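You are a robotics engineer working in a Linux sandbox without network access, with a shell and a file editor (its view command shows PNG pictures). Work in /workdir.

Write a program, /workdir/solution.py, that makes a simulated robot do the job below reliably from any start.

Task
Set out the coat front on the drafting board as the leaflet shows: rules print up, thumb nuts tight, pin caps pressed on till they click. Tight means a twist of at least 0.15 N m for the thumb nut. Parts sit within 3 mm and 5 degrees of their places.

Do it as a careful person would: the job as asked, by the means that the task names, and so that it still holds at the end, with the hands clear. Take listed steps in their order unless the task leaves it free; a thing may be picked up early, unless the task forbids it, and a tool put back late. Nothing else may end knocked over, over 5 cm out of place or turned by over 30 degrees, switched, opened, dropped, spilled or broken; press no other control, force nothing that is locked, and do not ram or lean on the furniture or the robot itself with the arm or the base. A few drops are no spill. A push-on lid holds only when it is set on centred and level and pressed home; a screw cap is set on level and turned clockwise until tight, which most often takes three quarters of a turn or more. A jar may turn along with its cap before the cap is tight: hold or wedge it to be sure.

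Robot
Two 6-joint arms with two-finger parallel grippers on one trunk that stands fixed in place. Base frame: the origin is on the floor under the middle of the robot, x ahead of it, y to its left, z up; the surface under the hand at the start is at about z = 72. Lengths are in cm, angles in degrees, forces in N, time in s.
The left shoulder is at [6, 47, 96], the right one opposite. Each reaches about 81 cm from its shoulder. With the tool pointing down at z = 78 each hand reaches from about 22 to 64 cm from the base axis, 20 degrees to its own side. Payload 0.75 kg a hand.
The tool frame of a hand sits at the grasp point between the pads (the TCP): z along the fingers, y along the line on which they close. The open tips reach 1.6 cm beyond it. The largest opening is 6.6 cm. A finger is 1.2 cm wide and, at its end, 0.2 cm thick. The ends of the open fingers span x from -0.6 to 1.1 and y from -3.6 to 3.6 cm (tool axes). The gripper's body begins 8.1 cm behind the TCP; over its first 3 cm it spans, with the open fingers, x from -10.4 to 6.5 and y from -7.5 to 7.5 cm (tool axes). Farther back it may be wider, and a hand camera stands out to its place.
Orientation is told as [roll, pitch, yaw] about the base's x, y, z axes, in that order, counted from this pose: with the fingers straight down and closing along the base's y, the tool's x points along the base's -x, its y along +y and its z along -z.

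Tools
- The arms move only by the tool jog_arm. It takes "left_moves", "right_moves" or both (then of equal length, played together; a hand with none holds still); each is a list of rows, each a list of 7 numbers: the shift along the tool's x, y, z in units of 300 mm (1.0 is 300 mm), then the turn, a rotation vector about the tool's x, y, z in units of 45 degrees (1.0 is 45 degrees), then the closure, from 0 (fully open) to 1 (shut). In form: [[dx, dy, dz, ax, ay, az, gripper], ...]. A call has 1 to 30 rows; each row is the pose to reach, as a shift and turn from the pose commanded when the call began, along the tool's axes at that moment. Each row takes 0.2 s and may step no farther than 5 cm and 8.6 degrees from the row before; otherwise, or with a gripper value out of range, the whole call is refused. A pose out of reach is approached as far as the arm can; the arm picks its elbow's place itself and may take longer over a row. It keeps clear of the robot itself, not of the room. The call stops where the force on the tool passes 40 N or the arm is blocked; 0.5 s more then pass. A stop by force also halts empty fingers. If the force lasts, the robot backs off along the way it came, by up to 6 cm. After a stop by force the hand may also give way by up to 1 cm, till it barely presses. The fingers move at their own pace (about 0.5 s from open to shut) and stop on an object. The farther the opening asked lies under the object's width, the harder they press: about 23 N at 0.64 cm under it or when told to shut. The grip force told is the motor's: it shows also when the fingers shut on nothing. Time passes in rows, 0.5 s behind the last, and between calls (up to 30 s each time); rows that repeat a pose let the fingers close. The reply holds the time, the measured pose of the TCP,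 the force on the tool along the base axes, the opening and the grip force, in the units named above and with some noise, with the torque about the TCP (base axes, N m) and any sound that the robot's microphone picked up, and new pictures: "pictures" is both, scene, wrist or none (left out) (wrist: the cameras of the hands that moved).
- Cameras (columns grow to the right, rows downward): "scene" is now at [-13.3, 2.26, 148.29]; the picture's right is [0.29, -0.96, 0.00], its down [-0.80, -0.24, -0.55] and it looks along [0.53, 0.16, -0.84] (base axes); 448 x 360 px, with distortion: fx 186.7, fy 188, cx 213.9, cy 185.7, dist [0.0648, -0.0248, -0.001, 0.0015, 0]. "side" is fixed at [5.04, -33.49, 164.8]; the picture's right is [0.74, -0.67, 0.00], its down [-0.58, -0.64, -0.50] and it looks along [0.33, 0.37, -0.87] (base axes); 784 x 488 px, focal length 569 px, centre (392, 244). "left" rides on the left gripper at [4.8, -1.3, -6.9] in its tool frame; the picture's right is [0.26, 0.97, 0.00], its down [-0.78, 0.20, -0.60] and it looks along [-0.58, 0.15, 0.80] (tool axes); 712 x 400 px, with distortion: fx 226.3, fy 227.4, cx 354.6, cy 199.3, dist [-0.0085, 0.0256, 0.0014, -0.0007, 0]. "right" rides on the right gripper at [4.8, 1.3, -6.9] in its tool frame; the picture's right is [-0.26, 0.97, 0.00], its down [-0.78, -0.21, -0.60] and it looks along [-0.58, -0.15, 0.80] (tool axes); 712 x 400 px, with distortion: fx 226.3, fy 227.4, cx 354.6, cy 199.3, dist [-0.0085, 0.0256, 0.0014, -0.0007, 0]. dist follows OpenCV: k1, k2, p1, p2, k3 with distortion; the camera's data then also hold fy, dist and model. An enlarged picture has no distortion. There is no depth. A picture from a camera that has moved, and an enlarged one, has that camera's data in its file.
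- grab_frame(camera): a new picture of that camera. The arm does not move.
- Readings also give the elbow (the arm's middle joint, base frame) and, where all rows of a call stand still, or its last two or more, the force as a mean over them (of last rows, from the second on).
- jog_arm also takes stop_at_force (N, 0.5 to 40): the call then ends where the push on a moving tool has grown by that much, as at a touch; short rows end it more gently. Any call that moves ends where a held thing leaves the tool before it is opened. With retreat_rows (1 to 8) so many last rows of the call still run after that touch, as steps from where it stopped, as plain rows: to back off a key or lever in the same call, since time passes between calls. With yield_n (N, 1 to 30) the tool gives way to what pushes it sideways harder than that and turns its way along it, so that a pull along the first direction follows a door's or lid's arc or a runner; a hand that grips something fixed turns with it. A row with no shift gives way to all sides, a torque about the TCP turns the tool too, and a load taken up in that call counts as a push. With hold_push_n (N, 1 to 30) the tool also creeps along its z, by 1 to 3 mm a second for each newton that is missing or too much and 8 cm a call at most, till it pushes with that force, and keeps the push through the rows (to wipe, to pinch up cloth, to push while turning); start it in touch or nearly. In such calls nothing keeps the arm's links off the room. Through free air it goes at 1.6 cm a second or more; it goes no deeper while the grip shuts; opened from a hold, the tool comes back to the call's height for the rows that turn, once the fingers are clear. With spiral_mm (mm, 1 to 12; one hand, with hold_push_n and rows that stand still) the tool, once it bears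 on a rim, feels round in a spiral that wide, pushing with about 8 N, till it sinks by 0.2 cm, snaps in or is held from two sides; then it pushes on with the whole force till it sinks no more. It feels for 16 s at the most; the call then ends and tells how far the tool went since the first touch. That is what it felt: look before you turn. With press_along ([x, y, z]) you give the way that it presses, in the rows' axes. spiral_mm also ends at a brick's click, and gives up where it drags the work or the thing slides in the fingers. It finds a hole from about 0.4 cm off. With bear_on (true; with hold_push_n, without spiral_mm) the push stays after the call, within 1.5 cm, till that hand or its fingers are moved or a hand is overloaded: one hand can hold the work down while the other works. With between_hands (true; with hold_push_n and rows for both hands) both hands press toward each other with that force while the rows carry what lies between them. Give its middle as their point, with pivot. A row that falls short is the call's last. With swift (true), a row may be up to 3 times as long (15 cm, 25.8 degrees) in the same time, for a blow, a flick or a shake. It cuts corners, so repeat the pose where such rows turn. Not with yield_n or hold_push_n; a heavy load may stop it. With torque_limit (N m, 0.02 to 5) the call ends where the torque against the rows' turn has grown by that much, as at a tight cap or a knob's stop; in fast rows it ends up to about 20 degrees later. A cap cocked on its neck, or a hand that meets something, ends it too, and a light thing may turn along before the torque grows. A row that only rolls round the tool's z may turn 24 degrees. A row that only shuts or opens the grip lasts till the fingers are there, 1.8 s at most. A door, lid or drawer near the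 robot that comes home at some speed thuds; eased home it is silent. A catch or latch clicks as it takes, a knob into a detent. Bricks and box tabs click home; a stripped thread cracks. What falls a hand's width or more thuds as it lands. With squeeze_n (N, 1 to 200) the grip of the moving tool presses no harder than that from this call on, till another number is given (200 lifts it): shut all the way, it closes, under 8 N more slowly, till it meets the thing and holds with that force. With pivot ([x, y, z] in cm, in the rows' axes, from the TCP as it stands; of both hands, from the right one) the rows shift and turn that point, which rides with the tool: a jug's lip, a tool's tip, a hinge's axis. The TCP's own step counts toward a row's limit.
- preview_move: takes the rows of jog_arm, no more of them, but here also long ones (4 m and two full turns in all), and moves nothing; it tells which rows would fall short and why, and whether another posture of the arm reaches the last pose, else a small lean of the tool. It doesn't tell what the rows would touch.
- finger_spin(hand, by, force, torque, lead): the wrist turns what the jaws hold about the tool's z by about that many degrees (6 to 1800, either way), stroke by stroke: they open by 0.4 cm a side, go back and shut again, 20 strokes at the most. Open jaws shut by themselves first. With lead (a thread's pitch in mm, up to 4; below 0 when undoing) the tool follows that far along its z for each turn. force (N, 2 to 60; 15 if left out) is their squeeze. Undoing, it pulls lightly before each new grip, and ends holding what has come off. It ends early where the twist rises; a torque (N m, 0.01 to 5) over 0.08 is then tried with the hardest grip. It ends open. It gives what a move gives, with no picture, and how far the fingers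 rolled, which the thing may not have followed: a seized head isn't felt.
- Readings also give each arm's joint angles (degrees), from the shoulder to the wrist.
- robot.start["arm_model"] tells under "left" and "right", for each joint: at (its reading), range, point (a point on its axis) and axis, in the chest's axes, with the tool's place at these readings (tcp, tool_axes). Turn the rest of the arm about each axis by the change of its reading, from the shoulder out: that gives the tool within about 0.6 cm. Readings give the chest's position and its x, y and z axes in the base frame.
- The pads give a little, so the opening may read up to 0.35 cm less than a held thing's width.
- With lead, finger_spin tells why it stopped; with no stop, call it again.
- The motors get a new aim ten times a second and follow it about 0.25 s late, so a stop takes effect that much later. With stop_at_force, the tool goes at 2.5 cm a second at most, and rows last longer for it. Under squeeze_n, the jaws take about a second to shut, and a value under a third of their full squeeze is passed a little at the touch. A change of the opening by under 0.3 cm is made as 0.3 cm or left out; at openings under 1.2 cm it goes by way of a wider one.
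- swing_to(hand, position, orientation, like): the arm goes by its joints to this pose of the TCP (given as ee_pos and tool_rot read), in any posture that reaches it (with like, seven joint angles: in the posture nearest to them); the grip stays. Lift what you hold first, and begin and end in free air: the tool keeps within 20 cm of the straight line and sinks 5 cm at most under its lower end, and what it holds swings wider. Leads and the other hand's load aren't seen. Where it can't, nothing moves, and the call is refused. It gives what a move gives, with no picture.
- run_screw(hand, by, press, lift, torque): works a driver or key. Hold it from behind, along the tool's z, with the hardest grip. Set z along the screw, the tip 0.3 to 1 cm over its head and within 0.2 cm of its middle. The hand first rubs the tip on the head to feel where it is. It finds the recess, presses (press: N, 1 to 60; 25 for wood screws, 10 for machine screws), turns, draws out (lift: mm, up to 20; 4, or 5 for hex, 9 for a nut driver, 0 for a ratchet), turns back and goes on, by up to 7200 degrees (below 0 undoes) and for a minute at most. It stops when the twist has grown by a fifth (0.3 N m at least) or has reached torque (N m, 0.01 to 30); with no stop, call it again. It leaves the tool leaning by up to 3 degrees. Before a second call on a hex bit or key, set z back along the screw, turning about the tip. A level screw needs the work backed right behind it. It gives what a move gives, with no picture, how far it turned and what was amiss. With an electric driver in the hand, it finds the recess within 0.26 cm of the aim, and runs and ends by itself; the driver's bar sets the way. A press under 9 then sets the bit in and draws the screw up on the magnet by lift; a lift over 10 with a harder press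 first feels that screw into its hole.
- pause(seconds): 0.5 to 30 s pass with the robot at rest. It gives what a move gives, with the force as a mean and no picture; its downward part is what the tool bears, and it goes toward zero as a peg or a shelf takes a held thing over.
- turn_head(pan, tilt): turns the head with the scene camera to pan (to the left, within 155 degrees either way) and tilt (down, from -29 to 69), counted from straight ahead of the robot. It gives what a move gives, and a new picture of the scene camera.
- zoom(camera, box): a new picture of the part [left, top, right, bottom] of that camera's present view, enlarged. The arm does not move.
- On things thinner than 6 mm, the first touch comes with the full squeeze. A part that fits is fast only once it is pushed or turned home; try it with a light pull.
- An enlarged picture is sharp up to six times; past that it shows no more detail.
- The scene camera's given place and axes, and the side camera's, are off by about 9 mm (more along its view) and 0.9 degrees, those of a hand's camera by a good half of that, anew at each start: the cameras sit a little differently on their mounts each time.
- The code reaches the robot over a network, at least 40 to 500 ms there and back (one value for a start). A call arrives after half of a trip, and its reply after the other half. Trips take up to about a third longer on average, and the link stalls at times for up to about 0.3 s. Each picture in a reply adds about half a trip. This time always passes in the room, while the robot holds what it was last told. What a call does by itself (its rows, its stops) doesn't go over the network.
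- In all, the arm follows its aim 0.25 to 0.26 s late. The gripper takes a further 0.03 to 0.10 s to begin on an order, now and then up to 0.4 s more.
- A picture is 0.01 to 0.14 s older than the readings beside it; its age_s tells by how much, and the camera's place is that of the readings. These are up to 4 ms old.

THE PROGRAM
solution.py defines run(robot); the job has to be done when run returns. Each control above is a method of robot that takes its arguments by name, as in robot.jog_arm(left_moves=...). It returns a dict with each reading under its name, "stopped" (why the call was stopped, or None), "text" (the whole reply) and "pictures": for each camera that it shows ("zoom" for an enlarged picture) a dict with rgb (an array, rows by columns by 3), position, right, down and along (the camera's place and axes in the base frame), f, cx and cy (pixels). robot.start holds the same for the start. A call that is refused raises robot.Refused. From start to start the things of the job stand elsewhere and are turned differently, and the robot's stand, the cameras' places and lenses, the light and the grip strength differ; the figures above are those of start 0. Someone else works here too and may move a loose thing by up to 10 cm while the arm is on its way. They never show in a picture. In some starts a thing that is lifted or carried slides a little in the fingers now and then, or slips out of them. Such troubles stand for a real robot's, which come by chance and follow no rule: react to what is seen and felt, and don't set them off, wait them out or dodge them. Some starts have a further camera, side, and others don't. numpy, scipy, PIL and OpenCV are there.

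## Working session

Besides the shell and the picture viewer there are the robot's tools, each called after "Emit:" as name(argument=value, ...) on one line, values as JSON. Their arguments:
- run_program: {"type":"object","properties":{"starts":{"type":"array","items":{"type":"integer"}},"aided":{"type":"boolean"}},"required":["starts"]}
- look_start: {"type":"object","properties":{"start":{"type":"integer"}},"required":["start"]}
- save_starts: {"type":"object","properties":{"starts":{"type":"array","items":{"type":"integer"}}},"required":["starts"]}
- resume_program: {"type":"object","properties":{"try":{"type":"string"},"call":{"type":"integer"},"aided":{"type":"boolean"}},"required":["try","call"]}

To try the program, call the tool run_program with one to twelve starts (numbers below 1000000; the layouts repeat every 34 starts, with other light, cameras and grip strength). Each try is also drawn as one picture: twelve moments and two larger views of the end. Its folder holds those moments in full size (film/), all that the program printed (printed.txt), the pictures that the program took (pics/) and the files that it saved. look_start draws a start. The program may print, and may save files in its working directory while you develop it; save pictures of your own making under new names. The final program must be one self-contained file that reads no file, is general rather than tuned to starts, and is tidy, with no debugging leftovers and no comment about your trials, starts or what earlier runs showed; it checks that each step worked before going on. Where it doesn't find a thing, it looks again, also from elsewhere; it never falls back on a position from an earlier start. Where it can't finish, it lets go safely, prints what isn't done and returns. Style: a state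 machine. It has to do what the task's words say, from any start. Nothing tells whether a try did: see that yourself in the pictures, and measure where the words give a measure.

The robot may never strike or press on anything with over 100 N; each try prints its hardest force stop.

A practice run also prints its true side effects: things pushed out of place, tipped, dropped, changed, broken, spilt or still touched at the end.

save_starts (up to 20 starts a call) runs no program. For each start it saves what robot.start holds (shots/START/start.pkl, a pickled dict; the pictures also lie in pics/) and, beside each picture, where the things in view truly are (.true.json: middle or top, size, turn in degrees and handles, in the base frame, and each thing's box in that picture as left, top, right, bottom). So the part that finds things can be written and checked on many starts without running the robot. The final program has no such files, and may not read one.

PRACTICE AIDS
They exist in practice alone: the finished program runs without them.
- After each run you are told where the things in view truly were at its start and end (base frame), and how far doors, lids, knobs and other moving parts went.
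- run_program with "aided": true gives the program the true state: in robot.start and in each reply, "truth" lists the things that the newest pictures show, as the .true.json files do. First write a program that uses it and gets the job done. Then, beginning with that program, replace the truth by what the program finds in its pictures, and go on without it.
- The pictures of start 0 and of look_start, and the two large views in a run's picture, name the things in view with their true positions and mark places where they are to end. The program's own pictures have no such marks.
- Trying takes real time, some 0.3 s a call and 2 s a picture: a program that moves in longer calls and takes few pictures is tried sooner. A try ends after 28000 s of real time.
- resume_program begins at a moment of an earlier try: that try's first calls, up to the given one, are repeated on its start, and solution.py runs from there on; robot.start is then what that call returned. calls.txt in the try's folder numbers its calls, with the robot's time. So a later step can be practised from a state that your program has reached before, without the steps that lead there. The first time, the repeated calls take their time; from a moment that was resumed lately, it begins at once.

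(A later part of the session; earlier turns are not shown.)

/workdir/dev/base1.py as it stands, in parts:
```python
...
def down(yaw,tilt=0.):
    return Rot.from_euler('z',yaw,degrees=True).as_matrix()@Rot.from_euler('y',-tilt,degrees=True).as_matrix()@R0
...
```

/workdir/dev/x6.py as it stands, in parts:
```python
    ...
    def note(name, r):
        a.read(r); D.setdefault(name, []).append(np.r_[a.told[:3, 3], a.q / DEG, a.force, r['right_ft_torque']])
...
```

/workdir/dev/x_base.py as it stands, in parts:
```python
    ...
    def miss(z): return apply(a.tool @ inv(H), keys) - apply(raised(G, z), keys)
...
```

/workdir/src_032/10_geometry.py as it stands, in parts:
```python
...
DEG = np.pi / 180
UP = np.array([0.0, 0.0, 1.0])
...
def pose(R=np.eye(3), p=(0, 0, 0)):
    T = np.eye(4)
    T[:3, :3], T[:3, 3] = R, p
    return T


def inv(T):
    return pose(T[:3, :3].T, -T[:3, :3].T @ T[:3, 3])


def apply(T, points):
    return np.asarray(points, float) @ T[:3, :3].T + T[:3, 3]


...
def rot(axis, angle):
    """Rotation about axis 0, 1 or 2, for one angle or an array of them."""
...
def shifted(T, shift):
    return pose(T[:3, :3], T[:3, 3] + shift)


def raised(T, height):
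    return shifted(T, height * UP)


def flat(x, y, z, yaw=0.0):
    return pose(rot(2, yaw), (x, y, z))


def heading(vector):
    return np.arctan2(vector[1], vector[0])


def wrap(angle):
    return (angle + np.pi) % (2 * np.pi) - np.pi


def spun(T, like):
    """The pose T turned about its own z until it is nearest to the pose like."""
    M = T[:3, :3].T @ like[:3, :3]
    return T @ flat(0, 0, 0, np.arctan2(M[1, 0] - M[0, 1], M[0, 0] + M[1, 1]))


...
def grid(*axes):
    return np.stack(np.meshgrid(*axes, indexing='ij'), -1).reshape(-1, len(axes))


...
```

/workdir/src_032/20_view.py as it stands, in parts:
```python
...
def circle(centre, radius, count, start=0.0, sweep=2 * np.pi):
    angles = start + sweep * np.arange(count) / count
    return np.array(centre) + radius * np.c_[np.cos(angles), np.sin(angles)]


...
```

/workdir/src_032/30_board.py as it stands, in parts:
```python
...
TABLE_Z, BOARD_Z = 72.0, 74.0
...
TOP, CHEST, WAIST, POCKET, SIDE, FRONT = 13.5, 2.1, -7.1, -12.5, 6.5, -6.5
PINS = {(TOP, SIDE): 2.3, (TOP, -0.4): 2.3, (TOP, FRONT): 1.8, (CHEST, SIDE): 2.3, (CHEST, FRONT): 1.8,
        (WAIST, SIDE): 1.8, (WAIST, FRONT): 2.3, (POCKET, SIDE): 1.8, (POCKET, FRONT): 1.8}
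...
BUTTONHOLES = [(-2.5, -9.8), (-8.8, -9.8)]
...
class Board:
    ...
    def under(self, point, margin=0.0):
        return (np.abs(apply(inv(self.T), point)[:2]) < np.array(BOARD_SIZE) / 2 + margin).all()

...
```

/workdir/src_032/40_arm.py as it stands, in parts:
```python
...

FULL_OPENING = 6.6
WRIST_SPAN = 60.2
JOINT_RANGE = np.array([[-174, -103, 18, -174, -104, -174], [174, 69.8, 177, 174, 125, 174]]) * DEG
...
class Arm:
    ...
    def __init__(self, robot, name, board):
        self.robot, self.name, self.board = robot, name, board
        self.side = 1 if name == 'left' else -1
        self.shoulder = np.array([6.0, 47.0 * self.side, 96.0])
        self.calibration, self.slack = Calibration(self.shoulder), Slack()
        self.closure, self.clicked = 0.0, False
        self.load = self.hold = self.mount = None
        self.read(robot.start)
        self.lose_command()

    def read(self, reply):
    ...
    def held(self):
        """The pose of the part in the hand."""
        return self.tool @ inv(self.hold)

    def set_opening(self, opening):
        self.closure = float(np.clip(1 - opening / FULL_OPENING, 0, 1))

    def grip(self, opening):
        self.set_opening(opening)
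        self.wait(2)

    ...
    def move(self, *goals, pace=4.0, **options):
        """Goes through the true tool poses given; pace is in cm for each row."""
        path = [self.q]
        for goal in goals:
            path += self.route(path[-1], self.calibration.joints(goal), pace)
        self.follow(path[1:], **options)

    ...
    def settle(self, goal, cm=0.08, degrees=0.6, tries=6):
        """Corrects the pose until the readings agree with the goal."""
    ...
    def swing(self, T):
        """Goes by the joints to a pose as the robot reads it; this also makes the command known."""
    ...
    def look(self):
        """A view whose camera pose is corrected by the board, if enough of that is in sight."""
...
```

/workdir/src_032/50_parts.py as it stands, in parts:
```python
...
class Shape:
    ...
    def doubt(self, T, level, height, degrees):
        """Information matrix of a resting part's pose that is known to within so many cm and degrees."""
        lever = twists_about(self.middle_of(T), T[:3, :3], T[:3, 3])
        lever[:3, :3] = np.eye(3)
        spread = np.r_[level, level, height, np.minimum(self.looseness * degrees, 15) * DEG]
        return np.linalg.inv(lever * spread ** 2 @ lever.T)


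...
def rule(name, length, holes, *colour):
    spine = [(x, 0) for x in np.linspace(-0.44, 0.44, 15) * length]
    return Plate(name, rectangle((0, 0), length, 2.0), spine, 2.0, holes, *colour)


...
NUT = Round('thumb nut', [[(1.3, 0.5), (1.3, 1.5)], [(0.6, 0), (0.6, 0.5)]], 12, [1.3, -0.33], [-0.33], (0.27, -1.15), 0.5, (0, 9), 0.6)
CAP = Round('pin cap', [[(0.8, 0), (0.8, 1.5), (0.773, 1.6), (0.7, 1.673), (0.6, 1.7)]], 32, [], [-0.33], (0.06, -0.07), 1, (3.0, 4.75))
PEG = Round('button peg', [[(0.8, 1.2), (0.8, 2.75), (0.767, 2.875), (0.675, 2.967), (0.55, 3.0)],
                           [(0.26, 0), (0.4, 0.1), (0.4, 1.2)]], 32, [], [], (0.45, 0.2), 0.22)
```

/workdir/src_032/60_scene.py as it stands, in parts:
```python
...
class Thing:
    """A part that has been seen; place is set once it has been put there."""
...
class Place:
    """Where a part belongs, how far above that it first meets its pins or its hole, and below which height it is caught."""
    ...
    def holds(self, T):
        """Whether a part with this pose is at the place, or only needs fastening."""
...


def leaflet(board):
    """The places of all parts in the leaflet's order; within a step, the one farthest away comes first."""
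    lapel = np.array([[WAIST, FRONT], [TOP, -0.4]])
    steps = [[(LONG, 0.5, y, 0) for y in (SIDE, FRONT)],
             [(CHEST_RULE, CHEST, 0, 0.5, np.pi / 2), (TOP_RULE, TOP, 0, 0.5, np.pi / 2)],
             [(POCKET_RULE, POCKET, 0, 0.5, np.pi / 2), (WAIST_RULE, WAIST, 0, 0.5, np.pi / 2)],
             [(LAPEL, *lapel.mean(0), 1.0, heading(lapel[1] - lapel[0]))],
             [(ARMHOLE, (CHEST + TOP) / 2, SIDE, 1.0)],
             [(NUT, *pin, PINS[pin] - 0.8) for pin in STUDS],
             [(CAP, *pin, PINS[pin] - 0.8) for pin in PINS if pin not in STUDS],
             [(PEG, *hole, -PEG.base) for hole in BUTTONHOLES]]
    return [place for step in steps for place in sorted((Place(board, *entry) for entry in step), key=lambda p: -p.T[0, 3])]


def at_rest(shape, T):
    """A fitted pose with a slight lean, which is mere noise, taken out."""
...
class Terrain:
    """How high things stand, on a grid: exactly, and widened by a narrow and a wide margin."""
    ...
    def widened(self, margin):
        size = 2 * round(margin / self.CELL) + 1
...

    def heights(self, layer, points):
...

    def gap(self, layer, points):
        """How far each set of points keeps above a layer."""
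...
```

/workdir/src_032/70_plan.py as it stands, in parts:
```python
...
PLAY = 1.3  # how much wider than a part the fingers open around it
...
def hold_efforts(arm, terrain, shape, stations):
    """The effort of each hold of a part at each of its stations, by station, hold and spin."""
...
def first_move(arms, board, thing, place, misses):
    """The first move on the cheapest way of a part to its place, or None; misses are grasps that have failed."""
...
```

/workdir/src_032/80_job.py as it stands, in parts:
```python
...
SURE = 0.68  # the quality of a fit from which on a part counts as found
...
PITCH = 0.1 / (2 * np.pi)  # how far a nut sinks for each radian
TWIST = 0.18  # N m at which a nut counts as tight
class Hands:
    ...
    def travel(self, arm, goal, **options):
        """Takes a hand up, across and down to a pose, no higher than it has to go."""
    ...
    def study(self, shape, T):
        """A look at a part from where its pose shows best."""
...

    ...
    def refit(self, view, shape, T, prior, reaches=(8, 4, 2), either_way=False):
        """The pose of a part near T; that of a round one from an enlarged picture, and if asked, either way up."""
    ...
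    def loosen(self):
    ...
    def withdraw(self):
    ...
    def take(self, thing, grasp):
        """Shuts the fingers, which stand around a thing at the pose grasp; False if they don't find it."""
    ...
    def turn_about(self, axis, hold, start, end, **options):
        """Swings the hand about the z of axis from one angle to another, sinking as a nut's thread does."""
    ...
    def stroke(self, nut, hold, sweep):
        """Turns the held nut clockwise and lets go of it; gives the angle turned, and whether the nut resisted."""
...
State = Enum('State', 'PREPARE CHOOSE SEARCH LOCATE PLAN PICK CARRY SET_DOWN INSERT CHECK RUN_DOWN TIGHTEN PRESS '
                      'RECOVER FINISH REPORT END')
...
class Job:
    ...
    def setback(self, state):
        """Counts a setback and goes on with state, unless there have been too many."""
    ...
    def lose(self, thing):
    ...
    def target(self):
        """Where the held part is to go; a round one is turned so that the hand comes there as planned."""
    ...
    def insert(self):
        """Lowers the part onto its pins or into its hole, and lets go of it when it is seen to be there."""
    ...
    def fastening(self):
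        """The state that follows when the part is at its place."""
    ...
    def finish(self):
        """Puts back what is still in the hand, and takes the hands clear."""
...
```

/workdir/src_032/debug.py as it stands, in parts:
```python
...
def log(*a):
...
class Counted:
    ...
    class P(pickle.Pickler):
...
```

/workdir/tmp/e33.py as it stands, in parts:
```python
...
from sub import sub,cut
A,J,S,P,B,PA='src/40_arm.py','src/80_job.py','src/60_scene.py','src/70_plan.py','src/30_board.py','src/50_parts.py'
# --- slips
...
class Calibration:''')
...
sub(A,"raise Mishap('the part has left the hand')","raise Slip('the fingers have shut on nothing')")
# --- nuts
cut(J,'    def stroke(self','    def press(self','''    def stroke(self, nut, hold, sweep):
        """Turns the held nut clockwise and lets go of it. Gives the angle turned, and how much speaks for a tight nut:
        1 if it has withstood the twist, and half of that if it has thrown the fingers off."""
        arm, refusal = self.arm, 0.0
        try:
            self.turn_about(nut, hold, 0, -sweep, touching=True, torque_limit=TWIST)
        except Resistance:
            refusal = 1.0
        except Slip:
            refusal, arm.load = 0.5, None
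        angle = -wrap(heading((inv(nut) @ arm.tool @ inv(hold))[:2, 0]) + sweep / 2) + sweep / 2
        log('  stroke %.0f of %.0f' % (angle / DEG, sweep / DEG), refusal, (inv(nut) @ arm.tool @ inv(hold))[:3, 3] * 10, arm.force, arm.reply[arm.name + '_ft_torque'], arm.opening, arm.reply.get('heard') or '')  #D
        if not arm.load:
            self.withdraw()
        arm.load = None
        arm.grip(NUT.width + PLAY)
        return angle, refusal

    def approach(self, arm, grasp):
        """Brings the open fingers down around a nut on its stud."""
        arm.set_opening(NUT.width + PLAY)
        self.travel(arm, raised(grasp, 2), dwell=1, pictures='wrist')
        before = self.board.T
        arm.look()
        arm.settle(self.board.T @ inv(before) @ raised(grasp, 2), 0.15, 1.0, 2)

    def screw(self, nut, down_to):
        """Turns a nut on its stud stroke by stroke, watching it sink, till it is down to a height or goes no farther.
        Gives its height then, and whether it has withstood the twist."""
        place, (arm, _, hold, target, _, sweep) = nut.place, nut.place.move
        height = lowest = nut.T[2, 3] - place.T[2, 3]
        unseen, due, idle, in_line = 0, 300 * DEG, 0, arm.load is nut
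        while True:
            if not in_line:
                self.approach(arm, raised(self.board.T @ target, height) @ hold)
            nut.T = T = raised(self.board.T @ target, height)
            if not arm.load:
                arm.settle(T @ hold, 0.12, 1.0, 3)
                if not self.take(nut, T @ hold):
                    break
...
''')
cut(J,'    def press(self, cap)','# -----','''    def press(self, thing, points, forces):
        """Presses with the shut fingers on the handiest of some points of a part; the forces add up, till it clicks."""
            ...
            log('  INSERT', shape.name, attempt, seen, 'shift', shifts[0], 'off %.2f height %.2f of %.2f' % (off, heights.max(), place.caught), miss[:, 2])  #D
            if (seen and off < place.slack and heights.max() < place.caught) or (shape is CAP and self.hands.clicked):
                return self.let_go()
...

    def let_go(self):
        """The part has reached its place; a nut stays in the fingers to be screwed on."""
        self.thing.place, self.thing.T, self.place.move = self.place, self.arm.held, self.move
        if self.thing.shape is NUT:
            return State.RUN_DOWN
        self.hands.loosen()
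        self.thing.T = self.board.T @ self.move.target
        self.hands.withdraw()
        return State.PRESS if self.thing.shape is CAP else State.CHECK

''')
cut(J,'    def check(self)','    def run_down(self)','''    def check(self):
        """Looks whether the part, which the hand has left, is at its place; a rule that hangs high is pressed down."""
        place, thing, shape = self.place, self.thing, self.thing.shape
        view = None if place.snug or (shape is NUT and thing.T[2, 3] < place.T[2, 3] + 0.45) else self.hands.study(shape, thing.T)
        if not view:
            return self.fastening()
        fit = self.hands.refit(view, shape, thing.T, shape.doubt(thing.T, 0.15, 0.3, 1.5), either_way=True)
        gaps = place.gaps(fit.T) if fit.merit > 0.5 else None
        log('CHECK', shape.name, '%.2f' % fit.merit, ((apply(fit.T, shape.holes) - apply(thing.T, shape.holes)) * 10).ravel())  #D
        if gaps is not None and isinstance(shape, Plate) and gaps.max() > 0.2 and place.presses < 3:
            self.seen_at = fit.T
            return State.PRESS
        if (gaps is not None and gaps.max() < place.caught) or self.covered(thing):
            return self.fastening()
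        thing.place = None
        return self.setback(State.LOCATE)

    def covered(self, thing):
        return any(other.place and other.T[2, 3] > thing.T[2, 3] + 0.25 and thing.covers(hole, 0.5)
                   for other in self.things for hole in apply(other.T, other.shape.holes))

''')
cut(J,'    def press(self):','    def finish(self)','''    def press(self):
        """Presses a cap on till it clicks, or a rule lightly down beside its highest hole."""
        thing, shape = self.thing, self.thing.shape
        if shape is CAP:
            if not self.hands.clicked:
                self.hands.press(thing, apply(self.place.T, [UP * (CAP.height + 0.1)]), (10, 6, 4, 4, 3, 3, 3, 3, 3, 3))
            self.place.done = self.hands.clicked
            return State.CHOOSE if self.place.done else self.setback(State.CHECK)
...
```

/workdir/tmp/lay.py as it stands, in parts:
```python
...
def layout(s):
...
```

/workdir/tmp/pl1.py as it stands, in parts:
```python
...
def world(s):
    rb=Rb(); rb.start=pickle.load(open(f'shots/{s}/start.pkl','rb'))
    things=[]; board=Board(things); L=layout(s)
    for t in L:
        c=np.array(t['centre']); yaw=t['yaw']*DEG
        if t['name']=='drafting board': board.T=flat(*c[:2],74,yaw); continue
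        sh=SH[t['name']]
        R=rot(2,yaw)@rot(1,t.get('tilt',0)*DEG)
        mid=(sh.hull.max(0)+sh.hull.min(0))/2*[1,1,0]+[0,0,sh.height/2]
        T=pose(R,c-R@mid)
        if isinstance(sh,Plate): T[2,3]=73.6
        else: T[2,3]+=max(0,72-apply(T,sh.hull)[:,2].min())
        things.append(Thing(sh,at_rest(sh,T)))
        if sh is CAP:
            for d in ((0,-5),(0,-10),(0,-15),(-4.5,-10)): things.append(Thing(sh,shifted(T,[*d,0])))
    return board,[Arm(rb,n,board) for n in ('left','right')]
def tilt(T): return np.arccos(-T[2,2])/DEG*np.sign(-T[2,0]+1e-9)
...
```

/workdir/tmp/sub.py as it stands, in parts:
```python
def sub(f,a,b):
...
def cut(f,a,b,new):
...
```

```bash
cd /workdir && python3 - <<'E'
t=open('tmp/e33.py').read()
i=t.index("# --- nuts"); j=t.index("cut(J,'    def press(self, cap)'")
t=t[:i]+'''# --- nuts
cut(J,'    def stroke(self','    def press(self',\'\'\'    def stroke(self, nut, hold, sweep):
        """Turns the held nut clockwise and lets go of it. Gives the angle turned, and what speaks for a tight nut:
        1 if it has withstood the twist, and half of that if it has thrown the fingers off."""
        arm, refusal = self.arm, 0.0
        try:
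            self.turn_about(nut, hold, 0, -sweep, touching=True, torque_limit=TWIST)
        except Resistance:
            refusal = 1.0
        except Slip:
            refusal = 0.5
        arm.load = None
        angle = -wrap(heading((inv(nut) @ arm.tool @ inv(hold))[:2, 0]) + sweep / 2) + sweep / 2
        log('  stroke %.0f of %.0f' % (angle / DEG, sweep / DEG), refusal, (inv(nut) @ arm.tool @ inv(hold))[:3, 3] * 10, arm.force, arm.reply[arm.name + '_ft_torque'], arm.opening, arm.reply.get('heard') or '')  #D
        if arm.opening < NUT.width - 1.0:
            self.withdraw()
        arm.grip(NUT.width + PLAY)
        return angle, refusal

    def approach(self, move, height):
        """Brings the open fingers over a nut that is so high on its stud."""
        move.arm.set_opening(NUT.width + PLAY)
        self.travel(move.arm, raised(self.board.T @ move.target, height + 2) @ move.hold, dwell=1, pictures='wrist')
        move.arm.look()
        move.arm.settle(raised(self.board.T @ move.target, height + 2) @ move.hold, 0.15, 1.0, 2)

    def screw(self, nut, down_to):
        """Turns a nut on its stud stroke by stroke, watching it sink, till it is down to a height or goes no farther.
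        Gives its height then, and whether it goes no farther."""
        place, (arm, _, hold, target, _, sweep) = nut.place, nut.place.move
        height = lowest = nut.T[2, 3] - place.T[2, 3]
        unseen, due, idle, refusals, stuck, in_line = 0, 300 * DEG, 0, 0, False, arm.load is nut
        while True:
            if not in_line:
                self.approach(place.move, height)
            nut.T = T = raised(self.board.T @ target, height)
            if not arm.load:
                arm.settle(T @ hold, 0.12, 1.0, 3)
                if not self.take(nut, T @ hold):
                    break
            reach = 50 * DEG if refusals else max(height, 0) / PITCH + 60 * DEG
            angle, refusal = self.stroke(raised(T, -0.15 * (height > 0.5)), hold, min(sweep, reach))
            refusals, unseen = refusals + refusal, unseen + angle
            nut.T, height = T @ flat(0, 0, -angle * PITCH, -angle), max(height - angle * PITCH, 0)
            if refusal or unseen > due or height <= down_to:
                fit = self.refit(arm.look(), NUT, nut.T, NUT.doubt(nut.T, 0.15, 0.3, 1.5))
                if fit.merit > 0.5:
                    height = fit.T[2, 3] - place.T[2, 3]
                lowest, idle, refusals = (height, 0, refusals * bool(refusal)) if height < lowest - 0.03 else (lowest, idle + unseen, refusals)
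                unseen, due = 0, np.clip((height - max(down_to, 0)) / PITCH, 120 * DEG, (300 if idle else 900) * DEG)
                log('  sunk to %.2f mm, idle %.0f, merit %.2f' % (height * 10, idle / DEG, fit.merit), refusals)  #D
            stuck = refusals >= 1.5 or idle > 3 * np.pi
            if stuck or height <= down_to:
                break
            in_line = np.linalg.norm((inv(T) @ arm.tool @ inv(hold))[:3, 3]) < 0.6
            if in_line:
                self.turn_about(raised(self.board.T @ target, height + angle * PITCH), hold, -angle, 0)
        nut.T = raised(self.board.T @ target, height)
        self.withdraw()
        arm.swing(arm.told)
        return height, stuck

\'\'\')
'''+t[j:]
i=t.index("    def let_go(self)")
t=t[:i].replace('place.slack','place.margin')+'''    def let_go(self):
        """The part has reached its place; a nut stays in the fingers to be screwed on."""
        place, thing = self.place, self.thing
        thing.place, place.move, place.presses = place, self.move, 0
        if thing.shape is NUT:
            thing.T = self.arm.held
            return State.RUN_DOWN
        thing.T = self.board.T @ self.move.target
        self.hands.loosen()
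        self.hands.withdraw()
        return State.PRESS if thing.shape is CAP else State.CHECK

\'\'\')
cut(J,'    def fastening(self)','    def finish(self)',\'\'\'    def fastening(self):
        """The state that follows when the part is at its place."""
        place = self.place
        if place.shape is NUT:
            return State.TIGHTEN if place.settled else State.RUN_DOWN
        place.done = place.settled = place.shape is not CAP
        return State.CHOOSE if place.done else State.PRESS

    def check(self):
        """Looks whether the part, which the hand has left, is at its place; a rule that hangs high is pressed down."""
        place, thing, shape = self.place, self.thing, self.thing.shape
        threaded = shape is NUT and thing.T[2, 3] < place.T[2, 3] + 0.5
        view = None if threaded else self.hands.study(shape, thing.T)
        if not view:
            return self.fastening()
        fit = self.hands.refit(view, shape, thing.T, shape.doubt(thing.T, 0.15, 0.3, 1.5), either_way=True)
        gap, self.seen_at = place.gap(fit.T) if fit.merit > 0.5 else np.inf, fit.T
        log('CHECK', shape.name, '%.2f' % fit.merit, ((apply(fit.T, shape.holes) - apply(thing.T, shape.holes)) * 10).ravel())  #D
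        if isinstance(shape, Plate) and 0.2 < gap < np.inf and place.presses < 3:
            return State.PRESS
        if gap < place.highest or place.settled:
            return self.fastening()
        thing.place = None
        return self.setback(State.LOCATE)

    def doubt_rules(self):
        """Has the rules on the board checked once more."""
        for place in self.places:
            place.done &= not isinstance(place.shape, Plate)

    def run_down(self):
        """Screws the nut on till it nearly touches the rule."""
        height, stuck = self.hands.screw(self.thing, 0.15)
        if height > 0.15 and not stuck:
            return self.setback(State.CHECK)
        if height > 0.5:
            self.thing.place, self.move = None, self.place.move._replace(source=self.thing.T)
            return self.setback(State.PICK)
        if height > 0.15:
            self.doubt_rules()
        self.place.settled = True
        return State.CHOOSE

    def tighten(self):
        """Turns the nut on till it withstands the twist."""
        height, stuck = self.hands.screw(self.thing, -np.inf)
        self.place.done = stuck and height < 0.35
        return State.CHOOSE if self.place.done else self.setback(State.TIGHTEN)

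    def press(self):
        """Presses a cap on till it clicks, or a rule lightly down beside its highest hole."""
        place, thing, shape = self.place, self.thing, self.thing.shape
        if shape is CAP:
            if not self.hands.clicked:
                self.hands.press(thing, apply(place.T, np.array([UP * (CAP.height + 0.1)])), (10, 6, 4, 4, 3, 3, 3, 3, 3, 3))
            place.done = self.hands.clicked
            return State.CHOOSE if place.done else self.setback(State.CHECK)
        place.presses += 1
        hole = shape.holes[apply(self.seen_at, shape.holes)[:, 2].argmax()]
        points = np.c_[shape.spine, np.full(len(shape.spine), shape.height)]
        self.hands.press(thing, apply(self.seen_at, points[np.argsort(np.linalg.norm(points - hole, axis=1))[:4]]), (4, 4, 3))
        return State.CHECK

    def recover(self):
        """After a mishap: lets go of a part that is stuck or gone, backs off, and takes up the work again."""
        arm, thing = self.arm, self.thing
        if not self.places:
            return State.PREPARE
        if self.move:
            self.misses.append(self.move.source @ self.move.hold)
        if arm.load and (thing.place or self.mishaps_in_a_row > 1 or arm.opening < thing.shape.width - 1.0
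                         or np.linalg.norm(arm.held[:3, 3] - self.move.source[:3, 3]) < 1.5):
            self.hands.loosen()
            if not thing.place:
                self.lose(thing)
                if self.board.under(thing.middle, 5):
                    self.doubt_rules()
        arm.move(raised(arm.tool, 4), pace=2.0, touching=True)
        arm.swing(arm.told)
        return State.CARRY if arm.load else State.CHOOSE

\'\'\')
cut(J,'    def loosen(self)','    def withdraw(self)',\'\'\'    def loosen(self):
        thing, self.arm.load = self.arm.load, None
        if not thing.place:
            thing.T = self.arm.held
        self.arm.grip(thing.shape.width + PLAY)

\'\'\')
sub(J,"key=lambda place: place.snug)","key=lambda place: place.settled and place.shape is NUT)")
sub(J,\'\'\'        if place.snug:
            self.thing = next(thing for thing in self.things if thing.place is place)
            return State.TIGHTEN
\'\'\',\'\'\'        self.thing = next((thing for thing in self.things if thing.place is place), None)
        if self.thing:
            return State.CHECK
\'\'\')
sub(J,"if isinstance(place.shape, Plate) or self.thing.quality < 0.85 else","if isinstance(place.shape, Plate) or self.thing.quality < 0.85 or place.move else")
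sub(J,\'\'\'        thing.T, thing.quality = at_rest(shape, fit.T), 1.0
        return State.PLAN
\'\'\',\'\'\'        thing.T, thing.quality = at_rest(shape, fit.T), 1.0
        if self.place.move and self.place.gap(fit.T) < self.place.highest:
            thing.place = self.place
            return self.fastening()
        return State.PLAN
\'\'\')
sub(J,\'\'\'        """Decides on the part's next move, unless it is at its place already."""
        if self.place.move and self.place.holds(self.thing.T):
            self.thing.place = self.place
            return self.fastening()
\'\'\',\'\'\'        """Decides on the part's next move."""
\'\'\')
sub(J,'"""Takes a close look at the part."""','"""Takes a close look at the part, which may be at its place after all."""')
sub(J,"self.misses, self.lost_at = [], None","self.misses, self.lost_at, self.seen_at = [], None, None")
sub(J,\'\'\'            except (Mishap, self.robot.Refused) as trouble:
                log('!! MISHAP', trouble)  #D
\'\'\',\'\'\'            except Exception:
                log('!! MISHAP', traceback.format_exc().splitlines()[-1]); isinstance(sys.exc_info()[1], Mishap) or log('!! CRASH', traceback.format_exc())  #D
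\'\'\')
sub('src/debug.py','import pickle, time, os, traceback','import pickle, time, os, sys, traceback')
sub(J,\'\'\'                    things[:] = [thing for thing in things if thing not in rivals] + [Thing(shape, at_rest(shape, fit.T), quality)]
\'\'\',\'\'\'                    things[:] = [thing for thing in things if thing not in rivals] + [Thing(shape, at_rest(shape, fit.T), quality)]
                    self.board.found_at += [apply(fit.T, shape.hull)] * (quality >= SURE)
\'\'\')
sub(B,"self.T, self.things = None, things","self.T, self.things, self.found_at = None, things, []")
cut(S,"        self.move, self.snug, self.done","    @property\\n    def T(self)",\'\'\'        self.move, self.presses, self.settled, self.done = None, 0, False, False
        holes = apply(self.on_board, shape.holes)[:, :2]
        tips = [height for pin, height in PINS.items() if np.linalg.norm(holes - pin, axis=1).min() < 0.1]
        self.entry = max(tips, default=0) - z
        self.caught = {NUT: 0.72, CAP: 0.55}.get(shape, min(tips, default=0) - z - 0.45)
        self.highest = self.caught if shape in (NUT, CAP) else 0.4
        self.margin = {NUT: 0.13, CAP: 0.3, PEG: 0.3}.get(shape, 0.8)

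\'\'\')
cut(S,"    def holds(self, T)","def leaflet(board)",\'\'\'    def gap(self, T):
        """How far above the place the highest hole of a part with this pose is; inf if the part isn't in line with it."""
        misses = [apply(T, self.shape.holes) - apply(home, self.shape.holes) for home in self.poses]
        return min((miss[:, 2].max() for miss in misses if T[2, 2] > 0.95 and np.abs(miss[:, :2]).max() < 0.25), default=np.inf)


\'\'\')
sub(S,\'\'\'    """Where a part belongs, how far above that it first meets its pins or its hole, and below which height it is caught."""\'\'\',
\'\'\'    """Where a part belongs. So far above that it first meets its pins or its hole (entry), is held by all of them
    (caught), and may be when let go (highest); margin is how far aside it may then seem."""\'\'\')
cut(S,"        known = np.zeros(self.SIZE, np.uint8)","        self.unknown[x <",\'\'\'        known, used = np.zeros(self.SIZE, np.uint8), np.zeros(self.SIZE, np.uint8)
        lain_on = self.cells(np.vstack(board.found_at + [board.T[:3, 3]]))
        used[tuple(lain_on.T)] = 1
        cv2.fillConvexPoly(known, cv2.convexHull(np.vstack([lain_on, self.cells(np.vstack(clouds + [corners]))])[:, ::-1].copy()), 1)
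        beyond, from_trays = (cv2.distanceTransform(1 - mask, cv2.DIST_L2, 3) * self.CELL for mask in (known, used))
        self.bare = (beyond == 0) & (from_trays > 5.5) & (self.wide == TABLE_Z)
        self.unknown = np.maximum(self.roomy, TABLE_Z + np.minimum(2.5 * (beyond - 3), 11))
\'\'\')
sub(S,\'\'\'    """How high things stand, on a grid: exactly, and widened by a narrow and a wide margin."""\'\'\',
\'\'\'    """How high things stand, on a grid: exactly, widened by a narrow and a wide margin, and with room for unknown
    things around the parts and the board; and where the table between the trays and the board is bare."""\'\'\')
sub(P,"0.4 * np.clip(-terrain.gap(terrain.unknown, body), 0, 5))","1.5 * np.maximum(-terrain.gap(terrain.unknown, body), 0))")
cut(P,"def resting_spots(","def first_move(",\'\'\'def spots_on(terrain, shape, layer, centres, turns, count):
    """For each turn, the first few poses with the middle over one of centres in which a part rests safely on layer."""
    directions, ground = circle((0, 0), 1, 8), centres[:1, 2]
    for R in turns if len(centres) else ():
        outline = (shape.surface[::7] - shape.middle) @ R.T
        footprints = centres[:, None] + outline
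        level = terrain.heights(layer, footprints).max(1)
        bears = terrain.heights(terrain.exact, footprints) > level[:, None] - 0.05
        extents = outline[:, :2] @ directions.T
        stable = (np.where(bears[..., None], extents, 0).max(1) > 0.6 * extents.max(0)).all(1) & (level > ground - 0.1)
        stable &= level < ground + 1.1 if isinstance(shape, Plate) else bears.all(1) & (level < ground + 0.1)
        for k in np.flatnonzero(stable)[:count]:
            T = pose(R, centres[k] - R @ shape.middle)
            yield raised(T, level[k] - apply(T, shape.hull)[:, 2].min())


def resting_spots(board, terrain, shape):
    """Poses between the arms, on the board or the bare table, where a part can be put down; and what speaks against each."""
    def nearest_first(centres, handicap=0):
        return centres[np.argsort(np.hypot(centres[:, 0] - 6, np.abs(centres[:, 1]) + 47) + handicap)]

    cells = grid(np.arange(-15, 15.1, 1.5), np.arange(-10, 10.1, 1.25), [0])
    may_roll_off = (shape is PEG) & ((np.abs(cells[:, 0]) > -POCKET) | (np.abs(cells[:, 1]) > SIDE))
    on_board = nearest_first(apply(board.T, cells), 20 * may_roll_off)
    board_layer = terrain.widened(0.8)
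    for hole in terrain.cells(apply(board.T, np.c_[BUTTONHOLES, [0, 0]])):
        cv2.circle(board_layer, hole[::-1].tolist(), 4, BOARD_Z + 3, -1)
    cells = grid(np.arange(25, 65, 2.0), np.arange(-15, 15, 1.25), [TABLE_Z])
    on_table, table_layer = nearest_first(cells[terrain.heights(terrain.bare, cells)]), np.where(terrain.bare, TABLE_Z, np.inf)
    if isinstance(shape, Plate):
        level = board.T[:3, :3] @ rot(2, np.arange(0, 180 if shape.straight else 360, 15) * DEG)
        choices = [(board_layer, on_board, level, 240 // len(level), 3.0)]
    else:
        level, lying = [np.eye(3)], rot(2, np.arange(12) * 30 * DEG) @ rot(1, np.pi / 2)
        choices = [(board_layer, on_board, level, 30, 3.0), (board_layer, on_board, board.T[:3, :3] @ lying, 10, 5.0)]
    choices.append((table_layer, on_table, level, 20, 4.5))
    found = [(T, cost) for *where, cost in choices for T in spots_on(terrain, shape, *where)]
    return np.reshape([T for T, _ in found], (-1, 4, 4)), np.array([cost for _, cost in found])


\'\'\')
'''
open('tmp/e33.py','w').write(t)
E
python3 tmp/e33.py && python3 build.py && cat build.py && sed -i 's/^    return board,\[Arm/    board.found_at=[apply(t.T,t.shape.hull) for t in things]\n    return board,[Arm/' tmp/pl1.py && (python3 tmp/pl1.py 8 4 19 & python3 tmp/pl1.py 1 33 0; wait)
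```

```text
2129 lines
import sys,glob,re
# build.py [experiment.py | --final]: joins src/NN_*.py into solution.py
text=''.join(open(f).read() for f in sorted(glob.glob('/workdir/src/[0-9]*.py')))
arg=sys.argv[1] if len(sys.argv)>1 else ''
if arg=='--final':
    text=''.join(l for l in text.splitlines(True) if not l.rstrip().endswith('#D'))
else:
    text+=open('/workdir/src/debug.py').read()
    open('/workdir/dev/lib.py','w').write(text)
    if arg: text+='\n'+(open('/workdir/dev/x_base.py').read() if 'main' not in arg else '')+open(arg).read()
open('/workdir/solution.py','w').write(text)
compile(text,'solution.py','exec')
print(len(text.splitlines()),'lines')
1 lon:4L5 lon:1L0 top:8L10R25 che:7R0L5 wai:5R15L-5 poc:5R15L-5 lap:1L0 arm:6R0L25 nut:8R40/40 nut:5R10L5/170 nut:2R10/90 nut:5R10L5/180 cap:3L25 cap:4R-10L10 cap:2R20 cap:4R10L5 cap:4R-10L5 peg:3L25 peg:4R10L5 18s
8 lon:1L0 lon:1L0 top:3L-15 che:5R10L0 wai:6R15L0 poc:5R5L0 lap:1L0 arm:5R5L0 nut:3L25/130 nut:7L35/100 nut:5R0L0/180 nut:5R0L0/180 cap:1L15 cap:5L30 cap:5R0L0 cap:5L-30 cap:5R0L0 peg:1L15 peg:4R35 18s
33 lon:4L10 lon:1L0 che:7R20L15 top:5L15 poc:5R20L-5 wai:5R20L-5 lap:1L0 arm:6R0L25 nut:10R40/40 nut:5R15L0/180 nut:3R15/80 nut:5R15L0/180 cap:6R5L20 cap:5R15L10 cap:3R25 cap:4R15L0 cap:4R15L0 peg:2L25 peg:4R10L10 14s
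4 lon:NONE lon:1L0 top:1L-5 che:5R10L5 wai:6R15L15 poc:5R20 lap:1L10 arm:4R5L10 nut:6R5L20/90 nut:10R40/30 nut:5R5L15/180 nut:3R20/70 cap:NONE cap:8R5L35 cap:5R10L15 cap:5R10L15 cap:4R30 peg:6L40 peg:NONE 17s
0 lon:1L-5 lon:1L-5 top:1L-5 che:4R0L0 wai:2R20 poc:0R0 lap:1L0 arm:4R0L0 nut:4R0L0/180 nut:2R15/80 nut:4R0L0/180 nut:1R0/180 cap:2L20 cap:3R25 cap:3R0L0 cap:4R-30 cap:1R5 peg:3R0L10 peg:5R-30 9s
19 lon:10L0L20 lon:1L0 che:6R-5L15 top:7L10R15 poc:6R-5L5 wai:6R0L10 lap:1L5 arm:8R0R-35 nut:5R5L10/100 nut:4R25/60 nut:4R5L5/180 nut:1R0/180 cap:4R5L15 cap:6R0L30 cap:1R10 cap:4R5L10 cap:2R20 peg:4L30 peg:14R-5R50 19s
```

```bash
cd /workdir && cat > tmp/pl4.py <<'E'
import sys; sys.path[:0]=['tmp']
import pl1
from pl1 import *
def run(s,d):
    board,arms=world(s); out=[]
    board.T=shifted(board.T,[*d,0])
    for place in leaflet(board):
        th=min((t for t in board.things if t.shape is place.shape and not t.place),key=lambda t:np.linalg.norm(t.middle-place.T[:3,3]))
        txt=place.shape.name.replace('thumb ','').replace('pin ','').replace('button ','')[:3]+':'
        for hop in range(5):
            m=first_move(arms,board,th,place,[])
            if m is None: txt+='NONE'; break
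            if hop==0: txt+='%.0f'%first_move.note[0]
            txt+='%s%d'%(m.arm.name[0].upper(),round(tilt(board.T@m.target@m.hold)))+('/%d'%round(m.sweep/DEG) if m.final and m.sweep else '')
            th.T=board.T@m.target
            if m.final: break
        th.T=place.T; th.place=place; out.append(txt)
    print(s,d,' '.join(out),flush=True)
if sys.argv[1]=='list':
    for s in range(34):
        b,a=world(s); P=apply(b.T,np.c_[list(PINS)+BUTTONHOLES,np.zeros(11)])
        far=np.hypot(P[:,0]-6,47-np.abs(P[:,1])).max()
        print('%d:(%.0f,%.0f,%d) %.1f'%(s,*b.T[:2,3],round(heading(b.T[:2,0])/DEG),far),end='; ')
else:
    for a in sys.argv[1:]:
        s,x,y=map(float,a.split(',')); run(int(s),(x,y))
E
python3 tmp/pl4.py list; echo; (python3 tmp/pl4.py 4,-4.3,0 4,-3,0 & python3 tmp/pl4.py 19,-4,0 1,-3,0; wait)
```

```text
0:(42,12,85) 63.9; 1:(52,12,-88) 70.2; 2:(44,12,-6) 66.0; 3:(46,17,-96) 62.9; 4:(56,12,84) 74.0; 5:(44,8,-175) 67.7; 6:(39,18,-92) 58.0; 7:(41,22,-90) 56.6; 8:(49,23,-2) 64.3; 9:(48,17,4) 66.8; 10:(46,22,-91) 60.3; 11:(44,11,-178) 66.1; 12:(48,15,7) 67.3; 13:(39,22,-88) 55.1; 14:(42,11,-91) 61.5; 15:(44,13,-94) 63.3; 16:(47,22,-95) 60.2; 17:(41,22,-93) 56.7; 18:(41,12,-90) 61.2; 19:(52,6,-91) 68.1; 20:(40,12,-88) 61.6; 21:(38,20,-88) 56.1; 22:(48,23,-93) 61.0; 23:(42,12,-85) 63.2; 24:(44,21,-88) 60.3; 25:(44,17,-2) 63.0; 26:(40,22,-97) 55.5; 27:(47,13,-90) 66.8; 28:(43,16,-91) 61.6; 29:(40,11,87) 63.2; 30:(45,20,-90) 60.6; 31:(42,21,-90) 57.8; 32:(43,6,177) 67.1; 33:(53,13,-90) 71.0; 
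4 (-4.3, 0.0) lon:5L-10 lon:1L0 top:1L-5 che:5R5L0 wai:5R15L5 poc:2R20 lap:1L0 arm:4R5L0 nut:5R0L10/150 nut:6R30/40 nut:4R0L10/180 nut:2R10/100 cap:4R0L15 cap:7R0L25 cap:4R5L5 cap:4R5L5 cap:2R20 peg:3L30 peg:NONE
19 (-4.0, 0.0) lon:4L5 lon:1L0 che:4R20 top:5L10R5 poc:4R5L-10 wai:5R5L10 lap:1L0 arm:6R0R-25 nut:4R5L0/180 nut:3R15/80 nut:4R5L0/180 nut:1R0/180 cap:4R0L5 cap:5R0L20 cap:1R0 cap:4R0L0 cap:1R15 peg:4R0L5 peg:14R-5R45
1 (-3.0, 0.0) lon:2L5 lon:1L0 top:5L10 che:5R15L5 wai:4R15L0 poc:4R15L0 lap:1L0 arm:5R0L20 nut:6R30/40 nut:4R5L0/180 nut:1R5/140 nut:4R0L5/180 cap:3L25 cap:4R5L5 cap:1R15 cap:4R-30 cap:4R0L5 peg:3L25 peg:4R0L5
4 (-3.0, 0.0) lon:8L0L15 lon:1L0 top:1L-5 che:5R5L-5 wai:6R15L10 poc:3R25 lap:1L5 arm:4R5L5 nut:5R5L15/130 nut:7R35/40 nut:5R5L-10/180 nut:2R15/90 cap:6R10L15 cap:7R10L30 cap:4R10L10 cap:4R10L10 cap:3R25 peg:4L30 peg:NONE
```

```bash
cd /workdir && cat > tmp/pl5.py <<'E'
import sys; sys.path[:0]=['tmp']
from pl1 import *
s=int(sys.argv[1]); board,arms=world(s); board.T=shifted(board.T,[float(sys.argv[2]),0,0])
places=leaflet(board)
for place in places[:-1]:
    th=min((t for t in board.things if t.shape is place.shape and not t.place),key=lambda t:np.linalg.norm(t.middle-place.T[:3,3])); th.T=place.T; th.place=place
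place=places[-1]; th=[t for t in board.things if not t.place][0]
print(th.T, place.T[:3,3], [t for t in layout(s) if t['name']=='button peg'])
terrain=Terrain(board,without=th); source=th.T
if abs(source[2,2])<0.97: source=spun(source, pose(rot(2, heading(source[:2, 2])) @ rot(1, np.arccos(source[2, 2]))))
spots,sc=resting_spots(board,terrain,PEG)
st=np.concatenate([[source,place.T],spots])
ang=np.arange(-180,180,5)
for arm in arms:
    c=hold_efforts(arm,terrain,PEG,st).min(-1)
    f=lambda r:' '.join('%d:%.0f'%(a,v) for a,v in zip(ang,r) if np.isfinite(v))
    print(arm.name,'src',f(c[0])); print('  place',f(c[1]))
    for k in (3,5,4.5): print('  spots',k,(sc==k).sum(),f(c[2:][sc==k].min(0)) if (sc==k).any() else '')
E
python3 tmp/pl5.py 4 -4.3
```

```text
[[  0.03   1.     0.06  36.3 ]
 [ -0.41   0.07  -0.91 -29.33]
 [ -0.91   0.     0.41  72.32]
 [  0.     0.     0.     1.  ]] [60.33  1.92 72.8 ] [{'name': 'button peg', 'centre': [36.4, -30.7, 72.9], 'size': [1.6, 1.6, 3.0], 'yaw': -86.0, 'tilt': 66, 'foot_top_z': [71.4, 74.4], 'box': [334, 436, 357, 454]}, {'name': 'button peg', 'centre': [40.1, -12.6, 74.3], 'size': [1.6, 1.6, 3.0], 'yaw': -83.0, 'tilt': 0, 'foot_top_z': [72.8, 75.8], 'box': [334, 322, 345, 340]}]
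left src 
  place 
  spots 3 30 -50:6 -45:3 -40:2 -35:2 -30:1 -25:1 -20:1 -15:0 -10:0 -5:0 0:0 5:0 10:0 15:0 20:1 25:1 30:1 35:2 40:3 45:3 50:4 55:5 60:8
  spots 5 117 -135:5 -130:3 -125:2 -120:1 -115:1 -110:1 -105:0 -100:0 -95:0 -90:0 -85:0 -80:0 -75:0 -70:1 -65:1 -60:1 -55:2 -50:3 -45:4 -40:7 -35:15 45:5 50:3 55:2 60:1 65:1 70:1 75:0 80:0 85:0 90:0 95:0 100:0 105:0 110:1 115:1 120:1 125:2 130:3 135:4 140:7 145:19
  spots 4.5 0 
right src -105:10 -100:7 -95:6 -90:4 -85:2 -80:1 -75:0 -70:0 -65:1 -60:2 -55:3 -50:4 -45:6 -40:8 -35:10 -30:12 -25:14 -20:17 -15:20 25:18 30:14 35:11 40:8 45:6 50:4 55:3 60:2 65:1 70:0 75:0 80:1 85:2 90:4 95:6 100:7 105:9 110:11 115:14
  place 
  spots 3 30 -50:6 -45:4 -40:3 -35:2 -30:1 -25:1 -20:1 -15:0 -10:0 -5:0 0:0 5:0 10:0 15:0 20:1 25:1 30:1 35:2 40:2 45:3 50:4 55:6 60:8
  spots 5 117 -135:8 -130:13 -125:10 -120:8 -115:6 -110:3 -105:2 -100:1 -95:1 -90:1 -85:1 -80:1 -75:1 -70:1 -65:2 -60:2 -55:3 -50:4 -45:4 -40:6 -35:7 45:6 50:4 55:3 60:2 65:2 70:2 75:1 80:1 85:1 90:1 95:1 100:1 105:1 110:1 115:2 120:5 125:4 130:4 135:6 140:15 145:18
  spots 4.5 0 
```

```bash
cd /workdir && python3 - <<'E'
import sys; sys.path.insert(0,'tmp')
from sub import sub,cut
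S='src/60_scene.py'
sub(S,"    return [place for step in steps for place in sorted((Place(board, *entry) for entry in step), key=lambda p: -p.T[0, 3])]",
"""    return [place for step in steps
            for place in sorted((Place(board, *entry) for entry in step), key=lambda place: -stretch(place.T[:3, 3]))]""")
sub(S,'''def leaflet(board):''','''def stretch(points):
    """How far points are from the nearer shoulder, seen from above."""
    return np.hypot(points[..., 0] - SHOULDER[0], np.abs(points[..., 1]) - SHOULDER[1])


def leaflet(board):''')
A='src/40_arm.py'
sub(A,"np.array([6.0, 47.0 * self.side, 96.0])","SHOULDER * [1, self.side, 1]")
sub(A,"FULL_OPENING = 6.6\n","SHOULDER = np.array([6.0, 47.0, 96.0])  # the left one\nFULL_OPENING = 6.6\n")
sub('src/70_plan.py',"np.hypot(centres[:, 0] - 6, np.abs(centres[:, 1]) + 47)","np.hypot(centres[:, 0] - SHOULDER[0], np.abs(centres[:, 1]) + SHOULDER[1])")
E
python3 build.py; (python3 tmp/pl4.py 4,-4.3,0 4,0,0 & python3 tmp/pl4.py 19,0,0 33,-3,0; wait)
```

```text
2136 lines
4 (-4.3, 0.0) lon:5L-10 lon:1L0 che:5R5L0 top:1L-5 poc:2R20 wai:6R20L10 lap:1L0 arm:4R5L0 nut:6R30/40 nut:2R10/100 nut:5R0L10/150 nut:4R0L10/180 cap:6L35 cap:4R0L15 cap:2R20 cap:4R5L5 cap:4R5L5 peg:NONE peg:14R50L25
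19 (0.0, 0.0) lon:10L0L20 lon:1L0 che:6R-5L15 top:7L10R15 wai:6R0L10 poc:6R-5L5 lap:1L5 arm:8R0R-35 nut:4R25/60 nut:5R5L10/100 nut:1R0/180 nut:4R5L5/180 cap:6R0L30 cap:4R0L15 cap:1R10 cap:2R20 cap:4R5L10 peg:3R25 peg:16R60L5
4 (0.0, 0.0) lon:NONE lon:1L0 che:5R10L5 top:1L-5 poc:5R20 wai:7R15L15 lap:1L10 arm:4R5L10 nut:10R40/30 nut:3R20/70 nut:6R5L20/90 nut:5R5L0/180 cap:5L35 cap:NONE cap:4R30 cap:5R10L15 cap:5R10L15 peg:NONE peg:16R15L-40
33 (-3.0, 0.0) lon:2L10 lon:1L0 top:3L10 che:6R20L5 wai:5R15L0 poc:4R15L0 lap:1L0 arm:5R0L15 nut:7R30/30 nut:2R10/100 nut:5R10L0/180 nut:4R10L0/180 cap:2R15 cap:5R5L15 cap:4R5L5 cap:4R-5L0 cap:4R-5L0 peg:2L25 peg:4R5L5
```

```bash
cd /workdir && python3 build.py && grep -n "def stretch" -A3 src/60_scene.py && ls runs | tail -3
```

```text
2136 lines
52:def stretch(points):
53-    """How far points are from the nearer shoulder, seen from above."""
54-    return np.hypot(points[..., 0] - SHOULDER[0], np.abs(points[..., 1]) - SHOULDER[1])
55-
032_start3
032_start33
032_start8
```

```bash
cd /workdir && cat > tmp/pl6.py <<'E'
import sys; sys.path[:0]=['tmp']
from pl1 import *
ang=np.arange(-180,180,5)
f=lambda r:' '.join('%d:%.0f'%(a,v) for a,v in zip(ang,r) if np.isfinite(v) and a>=0)
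for a in sys.argv[1:]:
    s,x,y,t=map(float,a.split(','))
    board,arms=world(int(s)); board.T=shifted(board.T,[x,y,0])@flat(0,0,0,t*DEG)
    places=leaflet(board)
    for place in places[:-2]:
        th=min((t for t in board.things if t.shape is place.shape and not t.place),key=lambda t:np.linalg.norm(t.middle-place.T[:3,3])); th.T=place.T; th.place=place
    place=places[-2]; terrain=Terrain(board)
    print(a,place.T[:2,3],'%.1f'%stretch(place.T[:3,3]),[f(hold_efforts(arm,terrain,PEG,place.T[None]).min(-1)[0]) for arm in arms])
E
python3 tmp/pl6.py 4,-4.3,0,0 4,-4.7,0,0 4,-4.2,1.5,0 4,-4.2,-1.5,0 4,-5.5,0,0 4,-7,0,0 4,-8,0,0; grep -n "^BODY" -B1 -A6 src/*.py | cut -c1-200; grep -n "def finger_points" -B6 -A10 src/*.py | cut -c1-200
```

```text
4,-4.3,0,0 [60.33  1.92] 70.6 ['', '']
4,-4.7,0,0 [59.93  1.92] 70.3 ['', '']
4,-4.2,1.5,0 [60.43  3.42] 69.7 ['', '']
4,-4.2,-1.5,0 [60.43  0.42] 71.6 ['', '']
4,-5.5,0,0 [59.13  1.92] 69.7 ['', '']
4,-7,0,0 [57.63  1.92] 68.5 ['30:3', '']
4,-8,0,0 [56.63  1.92] 67.8 ['25:4 30:2', '']
src/10_geometry.py-181-# Points on the gripper's body, its camera, its cable bracket and the wrist.
src/10_geometry.py:182:BODY = np.vstack([grid([-3.3, 3.3], np.linspace(-7.5, 7.5, 7), [-8.1]), grid([5.0], [-2.5, 0, 2.5], [-6.8]),
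src/10_geometry.py-183-                  grid([6.6], [-2.5, 0, 2.5], [-8.3]), grid([-10.8, -8], [-2.3, 0, 2.3], [-10, -14]),
src/10_geometry.py-184-                  grid([-3.5, 3.5], [-3.5, 3.5], [-12, -22])])
src/10_geometry.py-165-
src/10_geometry.py-166-
src/10_geometry.py-167-def finger_section(z):
src/10_geometry.py-168-    return [np.interp(z, FINGER[:, 0], FINGER[:, k]) for k in (1, 2, 3)]
src/10_geometry.py-169-
src/10_geometry.py-170-
src/10_geometry.py:171:def finger_points(opening, play=0.0):
src/10_geometry.py-172-    """Points on the fingers, in the tool frame, as they open by play from the given opening."""
src/10_geometry.py-173-    sections = []
src/10_geometry.py-174-    for z in (TIP, 1.0, 0.3, -0.5, -1.4, -2.4, -3.4, -4.5):
src/10_geometry.py-175-        half, inner, outer = finger_section(z)
src/10_geometry.py-176-        faces = opening / 2 + np.array([inner, outer + play / 2])
src/10_geometry.py-177-        sections.append(grid(PAD + half * np.linspace(-1, 1, 3 if z > 0 else 4), np.r_[faces, -faces], [z]))
src/10_geometry.py-178-    return np.vstack(sections)
src/10_geometry.py-179-
src/10_geometry.py-180-
src/10_geometry.py-181-# Points on the gripper's body, its camera, its cable bracket and the wrist.
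```

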